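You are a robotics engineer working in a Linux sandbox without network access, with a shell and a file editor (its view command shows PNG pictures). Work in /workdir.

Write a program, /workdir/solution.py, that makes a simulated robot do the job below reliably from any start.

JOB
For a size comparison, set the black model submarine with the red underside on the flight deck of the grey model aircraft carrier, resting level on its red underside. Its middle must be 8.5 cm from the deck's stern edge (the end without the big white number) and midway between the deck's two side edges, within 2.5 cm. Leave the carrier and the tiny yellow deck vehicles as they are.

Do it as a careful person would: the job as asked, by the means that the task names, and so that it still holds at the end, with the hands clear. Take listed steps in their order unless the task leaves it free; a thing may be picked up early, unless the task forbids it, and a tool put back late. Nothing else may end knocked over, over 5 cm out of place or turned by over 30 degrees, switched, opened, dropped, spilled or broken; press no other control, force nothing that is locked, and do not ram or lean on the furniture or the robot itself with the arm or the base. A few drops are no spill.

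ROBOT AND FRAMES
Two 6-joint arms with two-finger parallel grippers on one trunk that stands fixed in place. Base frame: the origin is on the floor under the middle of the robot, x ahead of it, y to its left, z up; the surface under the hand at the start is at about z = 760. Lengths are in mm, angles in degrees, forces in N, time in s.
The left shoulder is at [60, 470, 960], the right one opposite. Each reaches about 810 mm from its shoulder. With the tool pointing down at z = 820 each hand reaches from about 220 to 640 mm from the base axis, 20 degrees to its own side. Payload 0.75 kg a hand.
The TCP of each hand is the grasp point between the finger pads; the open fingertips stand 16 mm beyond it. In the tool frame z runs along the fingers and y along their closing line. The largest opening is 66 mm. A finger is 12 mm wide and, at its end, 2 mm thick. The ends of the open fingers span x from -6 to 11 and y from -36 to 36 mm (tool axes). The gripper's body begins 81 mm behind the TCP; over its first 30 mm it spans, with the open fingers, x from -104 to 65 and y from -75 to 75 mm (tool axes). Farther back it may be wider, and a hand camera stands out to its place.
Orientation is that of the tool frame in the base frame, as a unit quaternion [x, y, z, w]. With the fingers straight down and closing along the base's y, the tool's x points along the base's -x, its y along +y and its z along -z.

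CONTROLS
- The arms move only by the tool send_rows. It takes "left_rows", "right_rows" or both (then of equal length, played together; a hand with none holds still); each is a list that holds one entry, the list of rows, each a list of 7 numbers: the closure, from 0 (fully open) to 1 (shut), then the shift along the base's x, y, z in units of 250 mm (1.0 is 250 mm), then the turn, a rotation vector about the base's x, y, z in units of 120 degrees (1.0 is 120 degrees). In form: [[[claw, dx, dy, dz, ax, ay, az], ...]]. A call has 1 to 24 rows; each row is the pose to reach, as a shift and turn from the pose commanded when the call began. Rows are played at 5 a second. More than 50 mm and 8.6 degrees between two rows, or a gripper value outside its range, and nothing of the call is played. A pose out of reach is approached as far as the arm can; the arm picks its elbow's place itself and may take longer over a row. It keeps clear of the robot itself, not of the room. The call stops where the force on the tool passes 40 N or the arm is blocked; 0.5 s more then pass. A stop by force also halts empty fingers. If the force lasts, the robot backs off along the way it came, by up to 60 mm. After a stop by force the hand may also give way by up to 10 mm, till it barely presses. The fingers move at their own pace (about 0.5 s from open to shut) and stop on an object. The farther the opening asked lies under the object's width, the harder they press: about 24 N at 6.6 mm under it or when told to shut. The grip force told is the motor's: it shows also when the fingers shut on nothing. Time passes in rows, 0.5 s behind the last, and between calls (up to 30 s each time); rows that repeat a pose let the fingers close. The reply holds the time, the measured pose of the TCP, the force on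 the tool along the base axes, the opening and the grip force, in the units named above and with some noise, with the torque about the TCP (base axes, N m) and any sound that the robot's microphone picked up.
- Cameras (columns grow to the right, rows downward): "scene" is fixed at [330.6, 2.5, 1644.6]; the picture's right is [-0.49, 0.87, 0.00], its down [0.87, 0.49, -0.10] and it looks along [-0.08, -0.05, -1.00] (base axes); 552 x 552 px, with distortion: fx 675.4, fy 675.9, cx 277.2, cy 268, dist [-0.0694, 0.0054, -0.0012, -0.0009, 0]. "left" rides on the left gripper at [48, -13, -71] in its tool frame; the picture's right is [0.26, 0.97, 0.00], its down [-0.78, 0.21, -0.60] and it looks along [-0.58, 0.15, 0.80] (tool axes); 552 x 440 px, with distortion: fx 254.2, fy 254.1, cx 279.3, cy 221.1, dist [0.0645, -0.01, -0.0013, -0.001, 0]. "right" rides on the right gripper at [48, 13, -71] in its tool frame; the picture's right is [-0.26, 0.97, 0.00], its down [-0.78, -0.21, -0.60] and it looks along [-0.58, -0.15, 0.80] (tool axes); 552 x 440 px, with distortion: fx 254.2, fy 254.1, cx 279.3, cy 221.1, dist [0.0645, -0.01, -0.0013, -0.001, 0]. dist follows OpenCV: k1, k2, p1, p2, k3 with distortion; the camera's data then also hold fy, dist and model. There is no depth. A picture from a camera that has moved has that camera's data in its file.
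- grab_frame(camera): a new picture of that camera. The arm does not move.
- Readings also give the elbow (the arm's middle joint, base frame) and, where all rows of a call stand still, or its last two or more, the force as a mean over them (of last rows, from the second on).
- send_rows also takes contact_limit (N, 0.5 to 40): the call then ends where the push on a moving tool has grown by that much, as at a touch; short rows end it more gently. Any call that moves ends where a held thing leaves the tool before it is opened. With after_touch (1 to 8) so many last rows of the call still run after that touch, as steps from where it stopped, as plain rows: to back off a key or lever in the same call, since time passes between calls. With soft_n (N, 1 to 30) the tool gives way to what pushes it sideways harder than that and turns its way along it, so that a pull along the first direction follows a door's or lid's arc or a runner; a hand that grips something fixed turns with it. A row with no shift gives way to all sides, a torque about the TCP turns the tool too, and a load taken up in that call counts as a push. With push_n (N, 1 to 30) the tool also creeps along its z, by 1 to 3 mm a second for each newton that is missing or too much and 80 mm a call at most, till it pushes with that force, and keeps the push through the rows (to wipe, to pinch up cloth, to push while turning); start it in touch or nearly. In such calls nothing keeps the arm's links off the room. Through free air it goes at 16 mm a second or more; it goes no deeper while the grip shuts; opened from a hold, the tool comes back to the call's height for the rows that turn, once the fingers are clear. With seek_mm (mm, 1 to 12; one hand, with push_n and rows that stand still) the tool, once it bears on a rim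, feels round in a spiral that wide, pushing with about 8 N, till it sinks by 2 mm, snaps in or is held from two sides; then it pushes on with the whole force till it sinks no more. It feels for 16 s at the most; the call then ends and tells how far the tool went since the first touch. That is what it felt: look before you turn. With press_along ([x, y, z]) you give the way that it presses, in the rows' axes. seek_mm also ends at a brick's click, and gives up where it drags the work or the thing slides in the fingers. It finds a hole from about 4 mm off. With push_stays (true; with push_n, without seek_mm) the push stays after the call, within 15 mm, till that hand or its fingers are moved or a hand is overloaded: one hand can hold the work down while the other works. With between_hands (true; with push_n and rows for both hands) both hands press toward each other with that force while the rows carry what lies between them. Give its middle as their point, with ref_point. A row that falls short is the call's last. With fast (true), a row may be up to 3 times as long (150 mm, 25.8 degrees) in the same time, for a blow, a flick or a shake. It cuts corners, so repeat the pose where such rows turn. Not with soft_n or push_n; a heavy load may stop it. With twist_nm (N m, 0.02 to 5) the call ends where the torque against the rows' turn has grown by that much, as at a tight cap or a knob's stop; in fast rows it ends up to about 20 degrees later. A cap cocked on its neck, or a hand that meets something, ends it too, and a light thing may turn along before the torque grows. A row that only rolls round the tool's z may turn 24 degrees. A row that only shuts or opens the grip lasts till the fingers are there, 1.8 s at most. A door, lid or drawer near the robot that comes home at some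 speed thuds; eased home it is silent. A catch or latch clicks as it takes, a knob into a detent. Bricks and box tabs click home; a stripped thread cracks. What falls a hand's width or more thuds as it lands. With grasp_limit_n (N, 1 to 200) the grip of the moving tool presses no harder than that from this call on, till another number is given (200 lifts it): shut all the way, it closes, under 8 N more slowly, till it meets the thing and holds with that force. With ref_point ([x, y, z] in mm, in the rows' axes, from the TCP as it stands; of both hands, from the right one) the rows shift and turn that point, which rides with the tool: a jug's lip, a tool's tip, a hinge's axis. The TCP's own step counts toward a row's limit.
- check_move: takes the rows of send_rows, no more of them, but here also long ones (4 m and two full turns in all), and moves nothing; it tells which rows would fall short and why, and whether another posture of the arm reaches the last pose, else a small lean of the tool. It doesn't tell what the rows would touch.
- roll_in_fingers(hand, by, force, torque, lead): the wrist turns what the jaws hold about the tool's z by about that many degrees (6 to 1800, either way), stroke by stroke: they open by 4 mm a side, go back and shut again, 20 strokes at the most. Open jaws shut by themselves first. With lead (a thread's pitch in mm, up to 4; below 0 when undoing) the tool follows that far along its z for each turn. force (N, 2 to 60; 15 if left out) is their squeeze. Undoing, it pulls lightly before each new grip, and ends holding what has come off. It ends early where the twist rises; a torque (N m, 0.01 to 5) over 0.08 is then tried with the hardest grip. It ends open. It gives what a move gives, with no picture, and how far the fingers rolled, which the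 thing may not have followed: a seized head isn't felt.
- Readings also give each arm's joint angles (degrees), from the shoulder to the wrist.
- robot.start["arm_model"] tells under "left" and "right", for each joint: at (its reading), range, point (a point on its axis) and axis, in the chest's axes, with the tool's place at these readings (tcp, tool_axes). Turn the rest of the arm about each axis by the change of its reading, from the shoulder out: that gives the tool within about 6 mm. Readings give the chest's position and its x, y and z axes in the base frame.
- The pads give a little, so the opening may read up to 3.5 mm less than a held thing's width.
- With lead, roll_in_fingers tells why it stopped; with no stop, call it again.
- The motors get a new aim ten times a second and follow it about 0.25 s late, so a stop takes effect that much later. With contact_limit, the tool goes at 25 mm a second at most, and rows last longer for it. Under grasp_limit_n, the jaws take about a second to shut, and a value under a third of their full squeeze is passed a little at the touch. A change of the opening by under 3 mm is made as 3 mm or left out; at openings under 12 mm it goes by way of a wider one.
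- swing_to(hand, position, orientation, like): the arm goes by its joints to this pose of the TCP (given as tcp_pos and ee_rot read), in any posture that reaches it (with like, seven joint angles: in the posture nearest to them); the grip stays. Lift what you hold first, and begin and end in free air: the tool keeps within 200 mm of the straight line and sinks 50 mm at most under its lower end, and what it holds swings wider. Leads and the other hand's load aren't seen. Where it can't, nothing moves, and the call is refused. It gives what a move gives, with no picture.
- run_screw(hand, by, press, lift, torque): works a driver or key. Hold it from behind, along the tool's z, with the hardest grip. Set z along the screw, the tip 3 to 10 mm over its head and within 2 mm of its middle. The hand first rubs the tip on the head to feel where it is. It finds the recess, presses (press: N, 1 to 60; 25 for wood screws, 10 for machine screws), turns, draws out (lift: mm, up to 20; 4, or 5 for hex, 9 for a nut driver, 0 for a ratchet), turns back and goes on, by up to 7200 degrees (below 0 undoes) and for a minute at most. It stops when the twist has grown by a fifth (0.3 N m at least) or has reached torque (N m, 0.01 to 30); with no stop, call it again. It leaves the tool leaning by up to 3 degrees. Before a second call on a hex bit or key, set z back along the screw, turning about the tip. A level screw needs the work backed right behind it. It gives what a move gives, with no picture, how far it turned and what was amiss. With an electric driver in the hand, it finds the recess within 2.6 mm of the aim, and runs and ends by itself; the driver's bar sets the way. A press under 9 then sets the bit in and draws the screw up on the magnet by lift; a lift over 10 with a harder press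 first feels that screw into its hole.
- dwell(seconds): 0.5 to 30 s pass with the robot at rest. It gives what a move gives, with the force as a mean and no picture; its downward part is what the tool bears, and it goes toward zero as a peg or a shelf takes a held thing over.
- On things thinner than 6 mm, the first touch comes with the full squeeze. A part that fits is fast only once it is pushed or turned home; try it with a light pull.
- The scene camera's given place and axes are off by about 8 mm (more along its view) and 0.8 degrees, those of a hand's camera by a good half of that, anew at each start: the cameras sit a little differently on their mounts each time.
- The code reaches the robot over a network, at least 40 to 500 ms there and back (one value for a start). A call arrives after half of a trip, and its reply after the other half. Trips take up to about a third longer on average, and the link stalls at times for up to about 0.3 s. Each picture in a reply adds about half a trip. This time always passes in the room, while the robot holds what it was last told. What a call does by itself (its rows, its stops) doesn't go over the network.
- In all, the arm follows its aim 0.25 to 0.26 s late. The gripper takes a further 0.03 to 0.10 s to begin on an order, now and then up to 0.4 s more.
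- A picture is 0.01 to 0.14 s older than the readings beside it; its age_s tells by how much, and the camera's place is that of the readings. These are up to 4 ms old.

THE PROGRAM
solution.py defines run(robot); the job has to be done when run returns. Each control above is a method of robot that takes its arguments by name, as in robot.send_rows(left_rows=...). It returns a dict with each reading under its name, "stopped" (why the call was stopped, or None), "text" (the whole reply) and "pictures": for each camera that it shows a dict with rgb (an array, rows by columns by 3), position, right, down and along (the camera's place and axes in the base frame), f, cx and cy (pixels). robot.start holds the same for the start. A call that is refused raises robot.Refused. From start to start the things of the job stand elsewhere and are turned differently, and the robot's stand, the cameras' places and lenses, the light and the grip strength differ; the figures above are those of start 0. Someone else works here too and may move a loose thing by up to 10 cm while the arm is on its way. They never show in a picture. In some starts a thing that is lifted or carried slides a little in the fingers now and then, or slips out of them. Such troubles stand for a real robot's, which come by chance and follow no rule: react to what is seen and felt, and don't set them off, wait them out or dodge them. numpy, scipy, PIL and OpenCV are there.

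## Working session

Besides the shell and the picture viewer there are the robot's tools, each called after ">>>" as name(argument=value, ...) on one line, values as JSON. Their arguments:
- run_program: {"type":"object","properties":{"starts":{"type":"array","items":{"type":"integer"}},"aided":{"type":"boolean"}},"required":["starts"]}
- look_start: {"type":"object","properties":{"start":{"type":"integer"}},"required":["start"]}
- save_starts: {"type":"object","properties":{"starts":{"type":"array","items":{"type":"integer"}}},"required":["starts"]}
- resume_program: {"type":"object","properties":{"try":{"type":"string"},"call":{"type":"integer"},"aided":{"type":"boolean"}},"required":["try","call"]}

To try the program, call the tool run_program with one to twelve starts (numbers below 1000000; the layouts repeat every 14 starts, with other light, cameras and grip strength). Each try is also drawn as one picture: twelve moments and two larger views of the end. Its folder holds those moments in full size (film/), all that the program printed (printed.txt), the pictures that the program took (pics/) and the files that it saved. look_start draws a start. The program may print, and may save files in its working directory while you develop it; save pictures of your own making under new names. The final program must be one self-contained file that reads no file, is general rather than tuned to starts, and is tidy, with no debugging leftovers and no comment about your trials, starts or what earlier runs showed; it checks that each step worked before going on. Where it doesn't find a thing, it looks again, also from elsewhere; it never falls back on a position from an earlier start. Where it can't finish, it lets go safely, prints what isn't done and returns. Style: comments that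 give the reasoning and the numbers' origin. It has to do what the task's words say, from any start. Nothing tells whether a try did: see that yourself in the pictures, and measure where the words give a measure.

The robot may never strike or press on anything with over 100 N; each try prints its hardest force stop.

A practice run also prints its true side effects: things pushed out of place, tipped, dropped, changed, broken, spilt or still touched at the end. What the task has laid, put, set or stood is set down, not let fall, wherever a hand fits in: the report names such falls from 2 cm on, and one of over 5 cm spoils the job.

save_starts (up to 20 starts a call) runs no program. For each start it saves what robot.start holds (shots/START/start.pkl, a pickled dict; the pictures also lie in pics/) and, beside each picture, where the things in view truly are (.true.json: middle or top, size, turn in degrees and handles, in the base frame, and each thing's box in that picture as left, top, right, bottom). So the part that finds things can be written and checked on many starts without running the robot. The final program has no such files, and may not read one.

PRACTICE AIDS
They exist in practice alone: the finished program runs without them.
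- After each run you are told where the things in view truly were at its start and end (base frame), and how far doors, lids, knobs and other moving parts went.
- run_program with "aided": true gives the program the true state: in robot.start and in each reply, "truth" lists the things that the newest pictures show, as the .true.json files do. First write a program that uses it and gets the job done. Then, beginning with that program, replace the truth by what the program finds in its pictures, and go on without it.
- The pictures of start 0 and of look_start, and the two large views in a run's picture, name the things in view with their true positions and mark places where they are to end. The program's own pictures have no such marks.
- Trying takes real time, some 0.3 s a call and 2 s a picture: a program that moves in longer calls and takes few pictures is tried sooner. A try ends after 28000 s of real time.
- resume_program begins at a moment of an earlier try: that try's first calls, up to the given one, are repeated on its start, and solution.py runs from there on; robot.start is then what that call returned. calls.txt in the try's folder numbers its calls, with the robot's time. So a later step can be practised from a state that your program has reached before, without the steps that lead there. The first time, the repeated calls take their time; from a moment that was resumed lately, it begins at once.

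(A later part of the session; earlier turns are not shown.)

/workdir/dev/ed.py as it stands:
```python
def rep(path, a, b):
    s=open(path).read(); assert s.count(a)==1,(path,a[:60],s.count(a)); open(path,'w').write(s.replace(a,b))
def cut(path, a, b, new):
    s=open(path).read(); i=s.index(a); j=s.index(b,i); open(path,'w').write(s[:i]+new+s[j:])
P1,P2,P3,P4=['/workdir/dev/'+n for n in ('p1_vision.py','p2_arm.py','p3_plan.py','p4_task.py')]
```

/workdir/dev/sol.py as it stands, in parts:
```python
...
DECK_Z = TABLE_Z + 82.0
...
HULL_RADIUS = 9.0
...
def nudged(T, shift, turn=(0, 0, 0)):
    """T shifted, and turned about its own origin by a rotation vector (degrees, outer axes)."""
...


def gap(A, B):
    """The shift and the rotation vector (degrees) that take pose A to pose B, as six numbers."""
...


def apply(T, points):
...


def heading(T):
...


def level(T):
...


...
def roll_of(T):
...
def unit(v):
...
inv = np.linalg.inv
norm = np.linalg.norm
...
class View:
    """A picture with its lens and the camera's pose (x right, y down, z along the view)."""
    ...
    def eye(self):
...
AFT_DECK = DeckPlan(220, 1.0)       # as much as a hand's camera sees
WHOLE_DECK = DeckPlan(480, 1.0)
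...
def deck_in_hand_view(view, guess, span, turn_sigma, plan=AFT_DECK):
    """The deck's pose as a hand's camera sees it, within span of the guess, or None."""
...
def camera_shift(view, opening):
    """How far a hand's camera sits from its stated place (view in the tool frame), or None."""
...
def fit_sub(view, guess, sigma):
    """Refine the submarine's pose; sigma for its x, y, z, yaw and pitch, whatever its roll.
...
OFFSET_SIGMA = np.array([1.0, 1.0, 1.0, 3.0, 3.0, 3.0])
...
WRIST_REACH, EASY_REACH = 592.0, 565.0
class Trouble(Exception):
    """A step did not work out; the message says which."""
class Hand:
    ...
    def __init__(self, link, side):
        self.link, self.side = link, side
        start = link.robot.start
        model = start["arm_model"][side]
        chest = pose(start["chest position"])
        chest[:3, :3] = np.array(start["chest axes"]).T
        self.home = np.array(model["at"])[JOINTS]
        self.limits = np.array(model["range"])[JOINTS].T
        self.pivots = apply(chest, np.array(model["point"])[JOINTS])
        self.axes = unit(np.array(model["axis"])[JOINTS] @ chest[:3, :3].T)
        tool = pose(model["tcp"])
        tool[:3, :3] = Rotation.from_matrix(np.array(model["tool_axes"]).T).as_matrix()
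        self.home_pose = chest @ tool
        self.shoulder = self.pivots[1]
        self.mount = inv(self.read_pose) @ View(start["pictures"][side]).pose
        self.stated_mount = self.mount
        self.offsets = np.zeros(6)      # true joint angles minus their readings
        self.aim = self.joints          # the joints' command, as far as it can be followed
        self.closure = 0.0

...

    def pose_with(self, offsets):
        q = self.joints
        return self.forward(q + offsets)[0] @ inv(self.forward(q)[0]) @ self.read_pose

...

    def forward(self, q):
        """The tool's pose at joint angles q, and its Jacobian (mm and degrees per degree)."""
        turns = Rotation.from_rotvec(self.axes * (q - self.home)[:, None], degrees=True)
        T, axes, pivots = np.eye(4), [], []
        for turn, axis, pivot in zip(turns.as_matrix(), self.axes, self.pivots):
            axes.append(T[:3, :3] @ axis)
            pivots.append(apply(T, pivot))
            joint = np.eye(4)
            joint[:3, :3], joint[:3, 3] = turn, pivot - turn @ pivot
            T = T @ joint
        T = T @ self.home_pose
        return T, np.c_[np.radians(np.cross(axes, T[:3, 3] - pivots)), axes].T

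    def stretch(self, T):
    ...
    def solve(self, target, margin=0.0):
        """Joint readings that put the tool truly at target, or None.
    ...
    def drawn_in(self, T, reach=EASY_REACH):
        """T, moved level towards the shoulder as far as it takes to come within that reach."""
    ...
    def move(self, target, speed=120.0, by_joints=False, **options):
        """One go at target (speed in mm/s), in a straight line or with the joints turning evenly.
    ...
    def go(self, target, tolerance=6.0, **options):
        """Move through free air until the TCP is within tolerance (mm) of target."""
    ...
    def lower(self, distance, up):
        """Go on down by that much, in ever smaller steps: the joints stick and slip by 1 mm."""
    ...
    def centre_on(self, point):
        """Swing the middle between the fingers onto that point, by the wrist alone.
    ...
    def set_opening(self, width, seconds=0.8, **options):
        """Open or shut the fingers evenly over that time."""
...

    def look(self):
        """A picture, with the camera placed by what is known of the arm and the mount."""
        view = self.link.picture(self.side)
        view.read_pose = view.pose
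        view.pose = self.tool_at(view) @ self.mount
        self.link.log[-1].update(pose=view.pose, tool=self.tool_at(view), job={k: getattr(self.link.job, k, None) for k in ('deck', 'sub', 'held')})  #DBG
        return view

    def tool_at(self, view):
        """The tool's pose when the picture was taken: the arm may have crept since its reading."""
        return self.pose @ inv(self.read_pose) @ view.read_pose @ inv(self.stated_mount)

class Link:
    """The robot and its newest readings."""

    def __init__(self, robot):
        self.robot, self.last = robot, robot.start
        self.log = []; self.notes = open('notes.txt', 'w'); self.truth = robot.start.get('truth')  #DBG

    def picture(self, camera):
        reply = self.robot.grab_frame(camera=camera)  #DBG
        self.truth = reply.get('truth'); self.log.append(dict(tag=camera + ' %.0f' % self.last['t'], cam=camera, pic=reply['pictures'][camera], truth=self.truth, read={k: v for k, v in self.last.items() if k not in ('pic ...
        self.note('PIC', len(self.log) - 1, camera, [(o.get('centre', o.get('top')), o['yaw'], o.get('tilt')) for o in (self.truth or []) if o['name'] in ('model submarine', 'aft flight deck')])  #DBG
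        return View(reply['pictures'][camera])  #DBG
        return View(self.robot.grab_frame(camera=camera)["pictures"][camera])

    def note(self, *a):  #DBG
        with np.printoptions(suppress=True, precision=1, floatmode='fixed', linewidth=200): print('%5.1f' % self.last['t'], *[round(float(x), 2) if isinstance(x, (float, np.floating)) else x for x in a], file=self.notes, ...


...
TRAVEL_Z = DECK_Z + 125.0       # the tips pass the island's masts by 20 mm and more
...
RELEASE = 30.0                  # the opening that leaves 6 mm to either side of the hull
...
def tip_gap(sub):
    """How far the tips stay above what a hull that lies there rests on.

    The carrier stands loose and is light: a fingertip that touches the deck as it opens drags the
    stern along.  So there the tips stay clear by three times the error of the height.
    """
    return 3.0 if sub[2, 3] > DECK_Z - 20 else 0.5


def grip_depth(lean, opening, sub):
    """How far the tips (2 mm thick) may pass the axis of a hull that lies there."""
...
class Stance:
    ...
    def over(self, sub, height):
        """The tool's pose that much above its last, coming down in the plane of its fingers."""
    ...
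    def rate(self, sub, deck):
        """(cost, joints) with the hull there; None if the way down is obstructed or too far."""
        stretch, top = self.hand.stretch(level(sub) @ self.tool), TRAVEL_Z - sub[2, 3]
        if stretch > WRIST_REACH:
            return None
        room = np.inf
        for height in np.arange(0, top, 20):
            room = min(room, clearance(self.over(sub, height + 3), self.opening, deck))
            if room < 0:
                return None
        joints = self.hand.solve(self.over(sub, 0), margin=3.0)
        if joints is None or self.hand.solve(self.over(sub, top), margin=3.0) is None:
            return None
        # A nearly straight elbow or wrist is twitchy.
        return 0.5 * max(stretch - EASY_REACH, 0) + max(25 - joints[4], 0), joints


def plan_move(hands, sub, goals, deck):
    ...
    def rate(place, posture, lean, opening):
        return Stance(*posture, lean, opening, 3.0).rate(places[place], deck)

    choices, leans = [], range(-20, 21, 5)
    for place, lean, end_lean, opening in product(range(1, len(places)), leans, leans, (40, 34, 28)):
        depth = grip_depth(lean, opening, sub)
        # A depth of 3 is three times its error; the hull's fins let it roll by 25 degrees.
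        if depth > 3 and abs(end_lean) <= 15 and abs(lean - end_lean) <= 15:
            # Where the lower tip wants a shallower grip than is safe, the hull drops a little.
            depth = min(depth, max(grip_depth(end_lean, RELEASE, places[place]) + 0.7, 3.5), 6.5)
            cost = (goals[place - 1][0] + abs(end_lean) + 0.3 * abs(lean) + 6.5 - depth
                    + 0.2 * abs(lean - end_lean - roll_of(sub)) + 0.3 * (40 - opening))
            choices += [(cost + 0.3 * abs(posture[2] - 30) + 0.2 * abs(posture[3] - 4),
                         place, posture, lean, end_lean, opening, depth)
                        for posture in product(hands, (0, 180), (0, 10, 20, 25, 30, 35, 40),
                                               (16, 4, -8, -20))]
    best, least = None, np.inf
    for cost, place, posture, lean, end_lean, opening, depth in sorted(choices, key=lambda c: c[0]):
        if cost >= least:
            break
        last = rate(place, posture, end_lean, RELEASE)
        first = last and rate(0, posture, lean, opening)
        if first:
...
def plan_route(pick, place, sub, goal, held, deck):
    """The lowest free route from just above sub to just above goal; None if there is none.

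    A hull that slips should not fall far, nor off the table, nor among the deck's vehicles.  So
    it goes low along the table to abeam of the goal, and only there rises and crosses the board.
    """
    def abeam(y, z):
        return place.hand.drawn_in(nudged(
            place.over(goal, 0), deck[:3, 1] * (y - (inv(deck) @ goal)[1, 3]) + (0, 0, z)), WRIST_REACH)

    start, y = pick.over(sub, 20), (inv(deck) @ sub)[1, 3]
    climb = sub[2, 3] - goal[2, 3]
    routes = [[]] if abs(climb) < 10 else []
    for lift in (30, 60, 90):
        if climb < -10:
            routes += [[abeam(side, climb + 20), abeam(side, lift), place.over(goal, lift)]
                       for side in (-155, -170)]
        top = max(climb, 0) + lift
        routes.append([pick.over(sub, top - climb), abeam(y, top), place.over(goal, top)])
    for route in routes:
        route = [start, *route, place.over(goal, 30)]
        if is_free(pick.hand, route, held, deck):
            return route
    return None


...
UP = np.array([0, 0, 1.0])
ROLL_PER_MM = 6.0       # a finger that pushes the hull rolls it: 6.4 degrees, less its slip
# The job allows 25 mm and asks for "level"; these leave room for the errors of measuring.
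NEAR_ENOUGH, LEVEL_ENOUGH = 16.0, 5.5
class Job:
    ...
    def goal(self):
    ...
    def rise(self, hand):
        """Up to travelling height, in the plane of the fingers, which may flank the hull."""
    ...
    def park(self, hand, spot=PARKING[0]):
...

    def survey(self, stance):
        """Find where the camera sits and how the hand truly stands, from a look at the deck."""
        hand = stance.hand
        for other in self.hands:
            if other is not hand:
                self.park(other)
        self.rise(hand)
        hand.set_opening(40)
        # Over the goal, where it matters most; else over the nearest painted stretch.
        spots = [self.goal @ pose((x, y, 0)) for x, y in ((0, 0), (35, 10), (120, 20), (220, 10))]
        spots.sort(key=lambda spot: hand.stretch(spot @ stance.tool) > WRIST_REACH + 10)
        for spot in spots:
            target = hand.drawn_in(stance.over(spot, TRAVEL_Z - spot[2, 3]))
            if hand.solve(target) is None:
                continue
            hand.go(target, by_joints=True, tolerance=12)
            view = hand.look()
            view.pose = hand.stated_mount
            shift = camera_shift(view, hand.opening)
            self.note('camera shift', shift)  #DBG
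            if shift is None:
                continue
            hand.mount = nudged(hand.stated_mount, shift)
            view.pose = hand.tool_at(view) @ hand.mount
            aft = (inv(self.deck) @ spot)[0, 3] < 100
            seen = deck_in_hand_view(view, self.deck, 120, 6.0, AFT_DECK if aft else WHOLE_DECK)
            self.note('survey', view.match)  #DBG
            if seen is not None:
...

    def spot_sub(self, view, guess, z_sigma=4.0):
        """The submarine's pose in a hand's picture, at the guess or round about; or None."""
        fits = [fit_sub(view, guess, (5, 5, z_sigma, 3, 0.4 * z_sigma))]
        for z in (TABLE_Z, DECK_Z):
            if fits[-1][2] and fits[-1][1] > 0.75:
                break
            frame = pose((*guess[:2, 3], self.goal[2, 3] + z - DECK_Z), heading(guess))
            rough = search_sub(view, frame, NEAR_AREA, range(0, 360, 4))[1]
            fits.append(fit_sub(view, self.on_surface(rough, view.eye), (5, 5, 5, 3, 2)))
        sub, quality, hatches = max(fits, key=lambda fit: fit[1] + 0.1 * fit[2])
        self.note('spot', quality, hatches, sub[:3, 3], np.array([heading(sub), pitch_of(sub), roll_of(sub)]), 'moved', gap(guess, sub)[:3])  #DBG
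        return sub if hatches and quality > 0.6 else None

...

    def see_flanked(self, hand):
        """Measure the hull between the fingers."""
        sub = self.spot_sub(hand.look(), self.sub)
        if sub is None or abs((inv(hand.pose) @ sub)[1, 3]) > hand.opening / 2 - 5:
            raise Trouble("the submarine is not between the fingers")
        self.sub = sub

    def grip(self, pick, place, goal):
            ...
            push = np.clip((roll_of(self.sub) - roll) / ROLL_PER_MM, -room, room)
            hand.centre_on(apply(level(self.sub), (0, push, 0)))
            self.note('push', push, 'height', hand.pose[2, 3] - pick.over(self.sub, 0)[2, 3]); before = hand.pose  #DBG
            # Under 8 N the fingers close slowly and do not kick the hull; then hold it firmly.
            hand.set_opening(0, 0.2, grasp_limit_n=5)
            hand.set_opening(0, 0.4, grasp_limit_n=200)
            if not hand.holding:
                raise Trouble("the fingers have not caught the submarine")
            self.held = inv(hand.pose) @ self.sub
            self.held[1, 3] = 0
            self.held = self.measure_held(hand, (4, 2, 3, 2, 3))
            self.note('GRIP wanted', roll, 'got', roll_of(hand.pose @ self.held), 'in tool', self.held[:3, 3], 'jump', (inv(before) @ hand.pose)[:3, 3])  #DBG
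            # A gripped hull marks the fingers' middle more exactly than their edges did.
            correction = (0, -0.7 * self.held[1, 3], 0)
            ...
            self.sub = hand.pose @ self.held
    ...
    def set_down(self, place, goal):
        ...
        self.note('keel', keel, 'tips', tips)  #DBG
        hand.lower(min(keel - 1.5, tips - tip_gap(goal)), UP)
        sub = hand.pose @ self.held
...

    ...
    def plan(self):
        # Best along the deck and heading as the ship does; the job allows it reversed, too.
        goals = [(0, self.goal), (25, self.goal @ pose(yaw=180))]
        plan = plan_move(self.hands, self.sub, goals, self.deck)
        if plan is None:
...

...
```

```bash
cd /workdir/dev; for k in 2 3 4; do cp p${k}_*[a-z].py bak$k.txt 2>/dev/null; done; cp p2_arm.py bak2.txt; cp p3_plan.py bak3.txt; cp p4_task.py bak4.txt; cat > e12.py <<'EOF'
from ed import *
# ---- arm
rep(P2,'''        self.mount = inv(self.read_pose) @ View(start["pictures"][side]).pose
        self.stated_mount = self.mount
''','''        self.stated_mount = inv(self.read_pose) @ View(start["pictures"][side]).pose
        self.mount = self.stated_mount  # the camera's pose in the tool frame
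''')
cut(P2,"    def pose_with(self, offsets):","    def forward(",'''    def frozen(self):
        """The tool's true pose at the present readings, as a function of the joints' offsets."""
        q = self.joints
        rest = inv(self.forward(q)[0]) @ self.read_pose
        return lambda offsets: self.forward(q + offsets)[0] @ rest

    @property
    def pose(self):
        return self.frozen()(self.offsets)

''')
cut(P2,"    def look(self):","class Link:",'''    def look(self):
        """A picture, with the camera placed by what is known of the arm and the mount."""
        self.link.last = self.link.robot.dwell(seconds=0.5)     # the arm creeps on after a move
        view = self.link.picture(self.side)
        view.pose = self.pose @ self.mount
        self.link.log[-1].update(pose=view.pose, tool=self.pose, offsets=self.offsets, job={k: getattr(self.link.job, k, None) for k in ('deck', 'sub', 'held')})  #DBG
        return view


''')
rep(P2,'''        reply = self.robot.grab_frame(camera=camera)  #DBG
''','''        reply = self.robot.grab_frame(camera=camera)  #DBG
        if not self.log: self.note('KEYS', list(reply), list(self.last))  #DBG
''')
# ---- plan
rep(P3,"return 3.0 if sub[2, 3] > DECK_Z - 20 else 0.5","return 3.5 if sub[2, 3] > DECK_Z - 20 else 1.0")
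rep(P3,"(0, 10, 20, 25, 30, 35, 40)","(0, 10, 20, 25, 30, 35, 40, 45)")
rep(P3,"return 0.5 * max(stretch - EASY_REACH, 0)","return 0.7 * max(stretch - EASY_REACH, 0)")
rep(P3,"max(grip_depth(end_lean, RELEASE, places[place]) + 0.7, 3.5), 6.5)","max(grip_depth(end_lean, RELEASE, places[place]) + 1, 4.0), 6.5)")
cut(P3,"    def abeam(y, z):","    routes = [[]]",'''    def abeam(y, z):
        # Here the hull still lies along the ship, so that its ends keep off the board.
        along = pose((aim[0, 3], y, aim[2, 3] + z), 180 * round(heading(aim) / 180))
        return place.hand.drawn_in(level(deck @ along) @ place.tool, WRIST_REACH)

    start, y, aim = pick.over(sub, 20), (inv(deck) @ sub)[1, 3], inv(deck) @ goal
    climb = sub[2, 3] - goal[2, 3]
''')
# ---- task
cut(P4,"    def survey(self, stance):","    def spot_sub(",'''    def facing(self, stance, height):
        """A pose that high over the deck, within easy reach, with the camera turned to its paint."""
        hand = stance.hand
        # The paint to be seen lies aft, or amidships for an arm that is far from the stern.
        along = 30 if hand.stretch(self.goal @ stance.tool) < WRIST_REACH + 80 else 180
        paint, tool = apply(self.deck, (along, 0, 0)), stance.over(self.goal, height)
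        for turning in (False, True, True, True):
            camera = tool @ hand.mount
            ray = camera[:3, :3] @ unit(np.array([0, -0.2, 1]))     # just above the fingertips
            way = paint - camera[:3, 3]
            if turning:
                tool = nudged(tool, 0, np.degrees(np.cross(ray, unit(way))))
            else:
                tool = nudged(tool, way - ray * way[2] / ray[2])
            tool = hand.drawn_in(tool)
        return tool, AFT_DECK if along < 100 else WHOLE_DECK

    def survey(self, stance):
        """Find where the camera sits and how the hand truly stands, from looks at the deck.

        One picture of so narrow a deck leaves its tilt open by several degrees.  But the arm
        moves true to a millimetre, so how the deck shifts from picture to picture settles that.
        """
        hand, rough, top = stance.hand, self.deck, TRAVEL_Z - self.goal[2, 3]
        for other in self.hands:
            if other is not hand:
                self.park(other)
        self.rise(hand)
        hand.set_opening(40)
        hand.offsets, shifts, sightings = np.zeros(6), [], []
        for height in (top + 90, top + 10, 60, top + 50, top + 130):
            target, paint = self.facing(stance, height)
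            if height < top:        # the closest look counts most, so take it as when setting down
                target, paint = stance.over(self.goal, height), AFT_DECK
                if not sightings or stance.rate(nudged(self.goal, 40 * UP), self.deck) is None:
                    continue
            elif len(sightings) > 2 and shifts or hand.solve(target) is None:
                continue
            self.rise(hand)
            hand.go(target, by_joints=height >= top, tolerance=12)
            view = hand.look()
            view.pose = hand.stated_mount
            if (shift := camera_shift(view, hand.opening)) is not None:
                shifts.append(shift)
                hand.mount = nudged(hand.stated_mount, np.median(shifts, 0))
            view.pose = hand.pose @ hand.mount
            seen = deck_in_hand_view(view, self.deck, *((40, 2.0) if sightings else (130, 5.0)), paint)
            self.note('survey', height, view.match, 'shift', shift, seen is not None and gap(self.deck, seen))  #DBG
            if seen is not None:
                sightings.append((hand.frozen(), inv(view.pose) @ seen))
                self.deck = hand.calibrate(sightings, rough)
        if len(sightings) < 2 or not shifts:
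            raise Trouble(f"the {hand.side} camera does not see both deck and fingertips")
        self.deck, self.surveyed = hand.calibrate(sightings, rough), (hand, stance.turn)
        # Beyond all errors together, it is the carrier that has moved, and not the submarine.
        if self.sub is not None and norm(gap(rough, self.deck) * (1, 1, 0, 0, 0, 8)) < 45:
            self.sub = self.deck @ inv(rough) @ self.sub

''')
rep(P2,'''    def look(self):''','''    def calibrate(self, sightings, rough):
        """Fit the joints' offsets so that all sightings show one level deck; returns its pose.

        A sighting is (frozen pose of the tool, the deck's pose in the camera's frame).  rough is
        the deck's pose by the scene camera, whose stated error is 8 mm and 0.8 degrees.
        """
        def decks(offsets):
            return [tool(offsets) @ self.mount @ seen for tool, seen in sightings]

        def residuals(x):
            deck = pose((*x[6:8], DECK_Z + x[8]), x[9])
            misses = [gap(np.eye(4), inv(deck) @ seen) / (1, 1, 1.5, 3, 1.5, 0.5)
                      for seen in decks(x[:6])]
            misses += [gap(rough, deck) / (10, 10, 5, 1, 1, 1), x[:6] / OFFSET_SIGMA]
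            return np.concatenate(misses)

        first = decks(self.offsets)[0]
        x = least_squares(residuals, np.r_[self.offsets, first[:2, 3], 0, heading(first)],
                          loss="soft_l1", f_scale=2.0).x
        self.offsets = x[:6]
        self.link.note('offsets', x[:6], 'z', x[8], 'rough', gap(rough, decks(x[:6])[-1]), *[gap(np.eye(4), inv(pose((*x[6:8], DECK_Z + x[8]), x[9])) @ d) for d in decks(x[:6])])  #DBG
        return level(min(zip(sightings, decks(self.offsets)), key=lambda s: norm(s[0][1][:3, 3]))[1])

    def look(self):''')
rep(P4,'''        view = hand.look()
        tool = hand.tool_at(view)
        sub, quality, hatches = fit_sub(view, tool @ self.held, sigma)
''','''        view, tool = hand.look(), hand.pose
        sub, quality, hatches = fit_sub(view, tool @ self.held, sigma)
''')
cut(P4,"    def see_flanked(self, hand):","            self.held = inv(hand.pose) @ self.sub",'''    def straddle(self, pick, roll):
        """Bring the open fingers down round the hull, placed so that they roll it to that angle.

        It rolls as far as the first finger pushes it, so half a millimetre off centre matters.
        The same effect rights a hull that lies on its bilge.
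        """
        def height():
            return hand.pose[2, 3] - pick.over(self.sub, 0)[2, 3]

        hand, room = pick.hand, pick.opening / 2 - HULL_RADIUS - 3
        for _ in range(6):
            sub = self.spot_sub(hand.look(), self.sub)
            if sub is None or abs((inv(hand.pose) @ sub)[1, 3]) > hand.opening / 2 - 5:
                raise Trouble("the submarine is not between the fingers")
            self.sub = sub
            if height() < 0.3 * pick.depth:
                push = np.clip((roll_of(sub) - roll) / ROLL_PER_MM, -room, room)
                hand.centre_on(apply(level(sub), (0, push, 0)))
                self.note('push', push, 'height', height())  #DBG
                if height() < 0.4 * pick.depth:
                    return
            hand.lower(height(), level(sub)[:3, :3] @ pick.up)
        raise Trouble("the fingers do not get down round the submarine")

    def grip(self, pick, place, goal):
        """Shut the fingers on the hull, again if need be, so that it can be set down level."""
        hand, roll = pick.hand, pick.lean - place.lean
        hand.move(pick.over(self.sub, 5), speed=25)
        for attempt in range(5):
            self.straddle(pick, roll)
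            before = hand.pose  #DBG
            hand.set_opening(0, 0.2, grasp_limit_n=TOUCH_FORCE)
            hand.set_opening(0, 0.4, grasp_limit_n=GRIP_FORCE)
            if not hand.holding:
                raise Trouble("the fingers have not caught the submarine")
''')
rep(P4,"# The job allows 25 mm",'''# Under 8 N the fingers close slowly and do not kick the hull.  It is thin plastic, which the full
# squeeze of some 30 N can crush, and it weighs well under 1 N.
TOUCH_FORCE, GRIP_FORCE = 5, 12
# The job allows 25 mm''')
rep(P4,"hand.lower(min(keel - 1.5, tips","hand.lower(min(keel - 2, tips")
rep(P4,'''        # Best along the deck and heading as the ship does; the job allows it reversed, too.
        goals = [(0, self.goal), (25, self.goal @ pose(yaw=180))]
''','''        # Best along the deck and heading as the ship does, but the job leaves the heading free.
        # Askew by 20 degrees the hull is still all on the deck, and the wrist up to 30 mm nearer.
        goals = [(0.5 * abs(turn), self.goal @ pose(yaw=turn)) for turn in (0, 10, 20, -10)]
        goals.append((25, self.goal @ pose(yaw=180)))
''')
EOF
python3 e12.py && ./build.sh && grep -n "tool_at\|pose_with\|see_flanked" sol.py; cat t4.py
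```

```text
import sys,time,pickle;sys.path.insert(0,'/workdir/dev')
from sol import *
from cam import truth
import os;os.chdir('/tmp')
class R:pass
for s in range(14):
  for ro in map(int,sys.argv[1:]):
    r=R();r.start=pickle.load(open(f'/workdir/shots/{s}/start.pkl','rb'));T=truth(s);link=Link(r);hands=[Hand(link,h) for h in('left','right')]
    deck=pose(T['aft flight deck']['top'],T['aft flight deck']['yaw']+180);sub=pose(np.array(T['model submarine']['centre'])-(0,0,8),T['model submarine']['yaw']+180,roll=ro)
    t=time.time();goal=deck@pose((0,0,9));p=plan_move(hands,sub,[(0,goal),(25,goal@pose(yaw=180))],deck);t=time.time()-t
    rt=plan_route(*p[:2],sub,p[2],inv(p[0].over(sub,0))@sub,deck)
    print(s,ro,(inv(deck)@sub)[:2,3].round(),p and (p[0].text,p[1].lean,round(heading(inv(deck)@p[2])),p[0].hand.solve(p[0].over(sub,0)).round()[[2,4]],p[0].hand.solve(p[1].over(p[2],0)).round()[[2,4]]),round(t,1),rt and (inv(deck)@rt[1])[:3,3].round())
```

```bash
cd /workdir; ls; ls dev; wc -l dev/p*.py solution.py; cat dev/build.sh
```

```text
dev
pics
runs
shots
solution.py
start0
T_scene.npy
__pycache__
ba.py
bak2.txt
bak3.txt
bak4.txt
brief.py
build.sh
cam.py
deck0.py
deckres.pkl
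e1.py
e10.py
e11.py
e12.py
e2.py
e3.py
e4.py
e5.py
e6.py
e7.py
e8.py
e9.py
ed.py
empty.py
fing.py
fing2.py
fr.py
kin.py
lib0.py
m_left_a.png
m_left_b.png
m_right_a.png
m_right_b.png
m_scene_a.png
m_scene_b.png
mk1.py
mk2.py
mont.py
p1_vision.py
p1_vision_v1.py
p2_arm.py
p3_plan.py
p4_task.py
res.pkl
set.pkl
showlog.py
sol.py
sol_old.py
t.png
t1.py
t2.png
t2.py
t3.py
t4.py
t5.py
t6.py
u1.py
u2.py
u3.py
u4.py
v1.py
v2.py
v3.py
v4.py
w1.py
w2.py
w3.py
w4.py
w5.py
w6.py
   518 dev/p1_vision.py
   482 dev/p1_vision_v1.py
   295 dev/p2_arm.py
   188 dev/p3_plan.py
   437 dev/p4_task.py
  1438 solution.py
  3358 total
#!/bin/bash
# build.sh [final] : dev build keeps the #DBG lines
cd /workdir
if [ "$1" = final ]; then cat dev/p1_vision.py dev/p2_arm.py dev/p3_plan.py dev/p4_task.py | grep -v '#DBG' > solution.py
else cat dev/p1_vision.py dev/p2_arm.py dev/p3_plan.py ${1:-dev/p4_task.py} > solution.py; fi
cp solution.py dev/sol.py; python3 -m py_compile dev/sol.py
```

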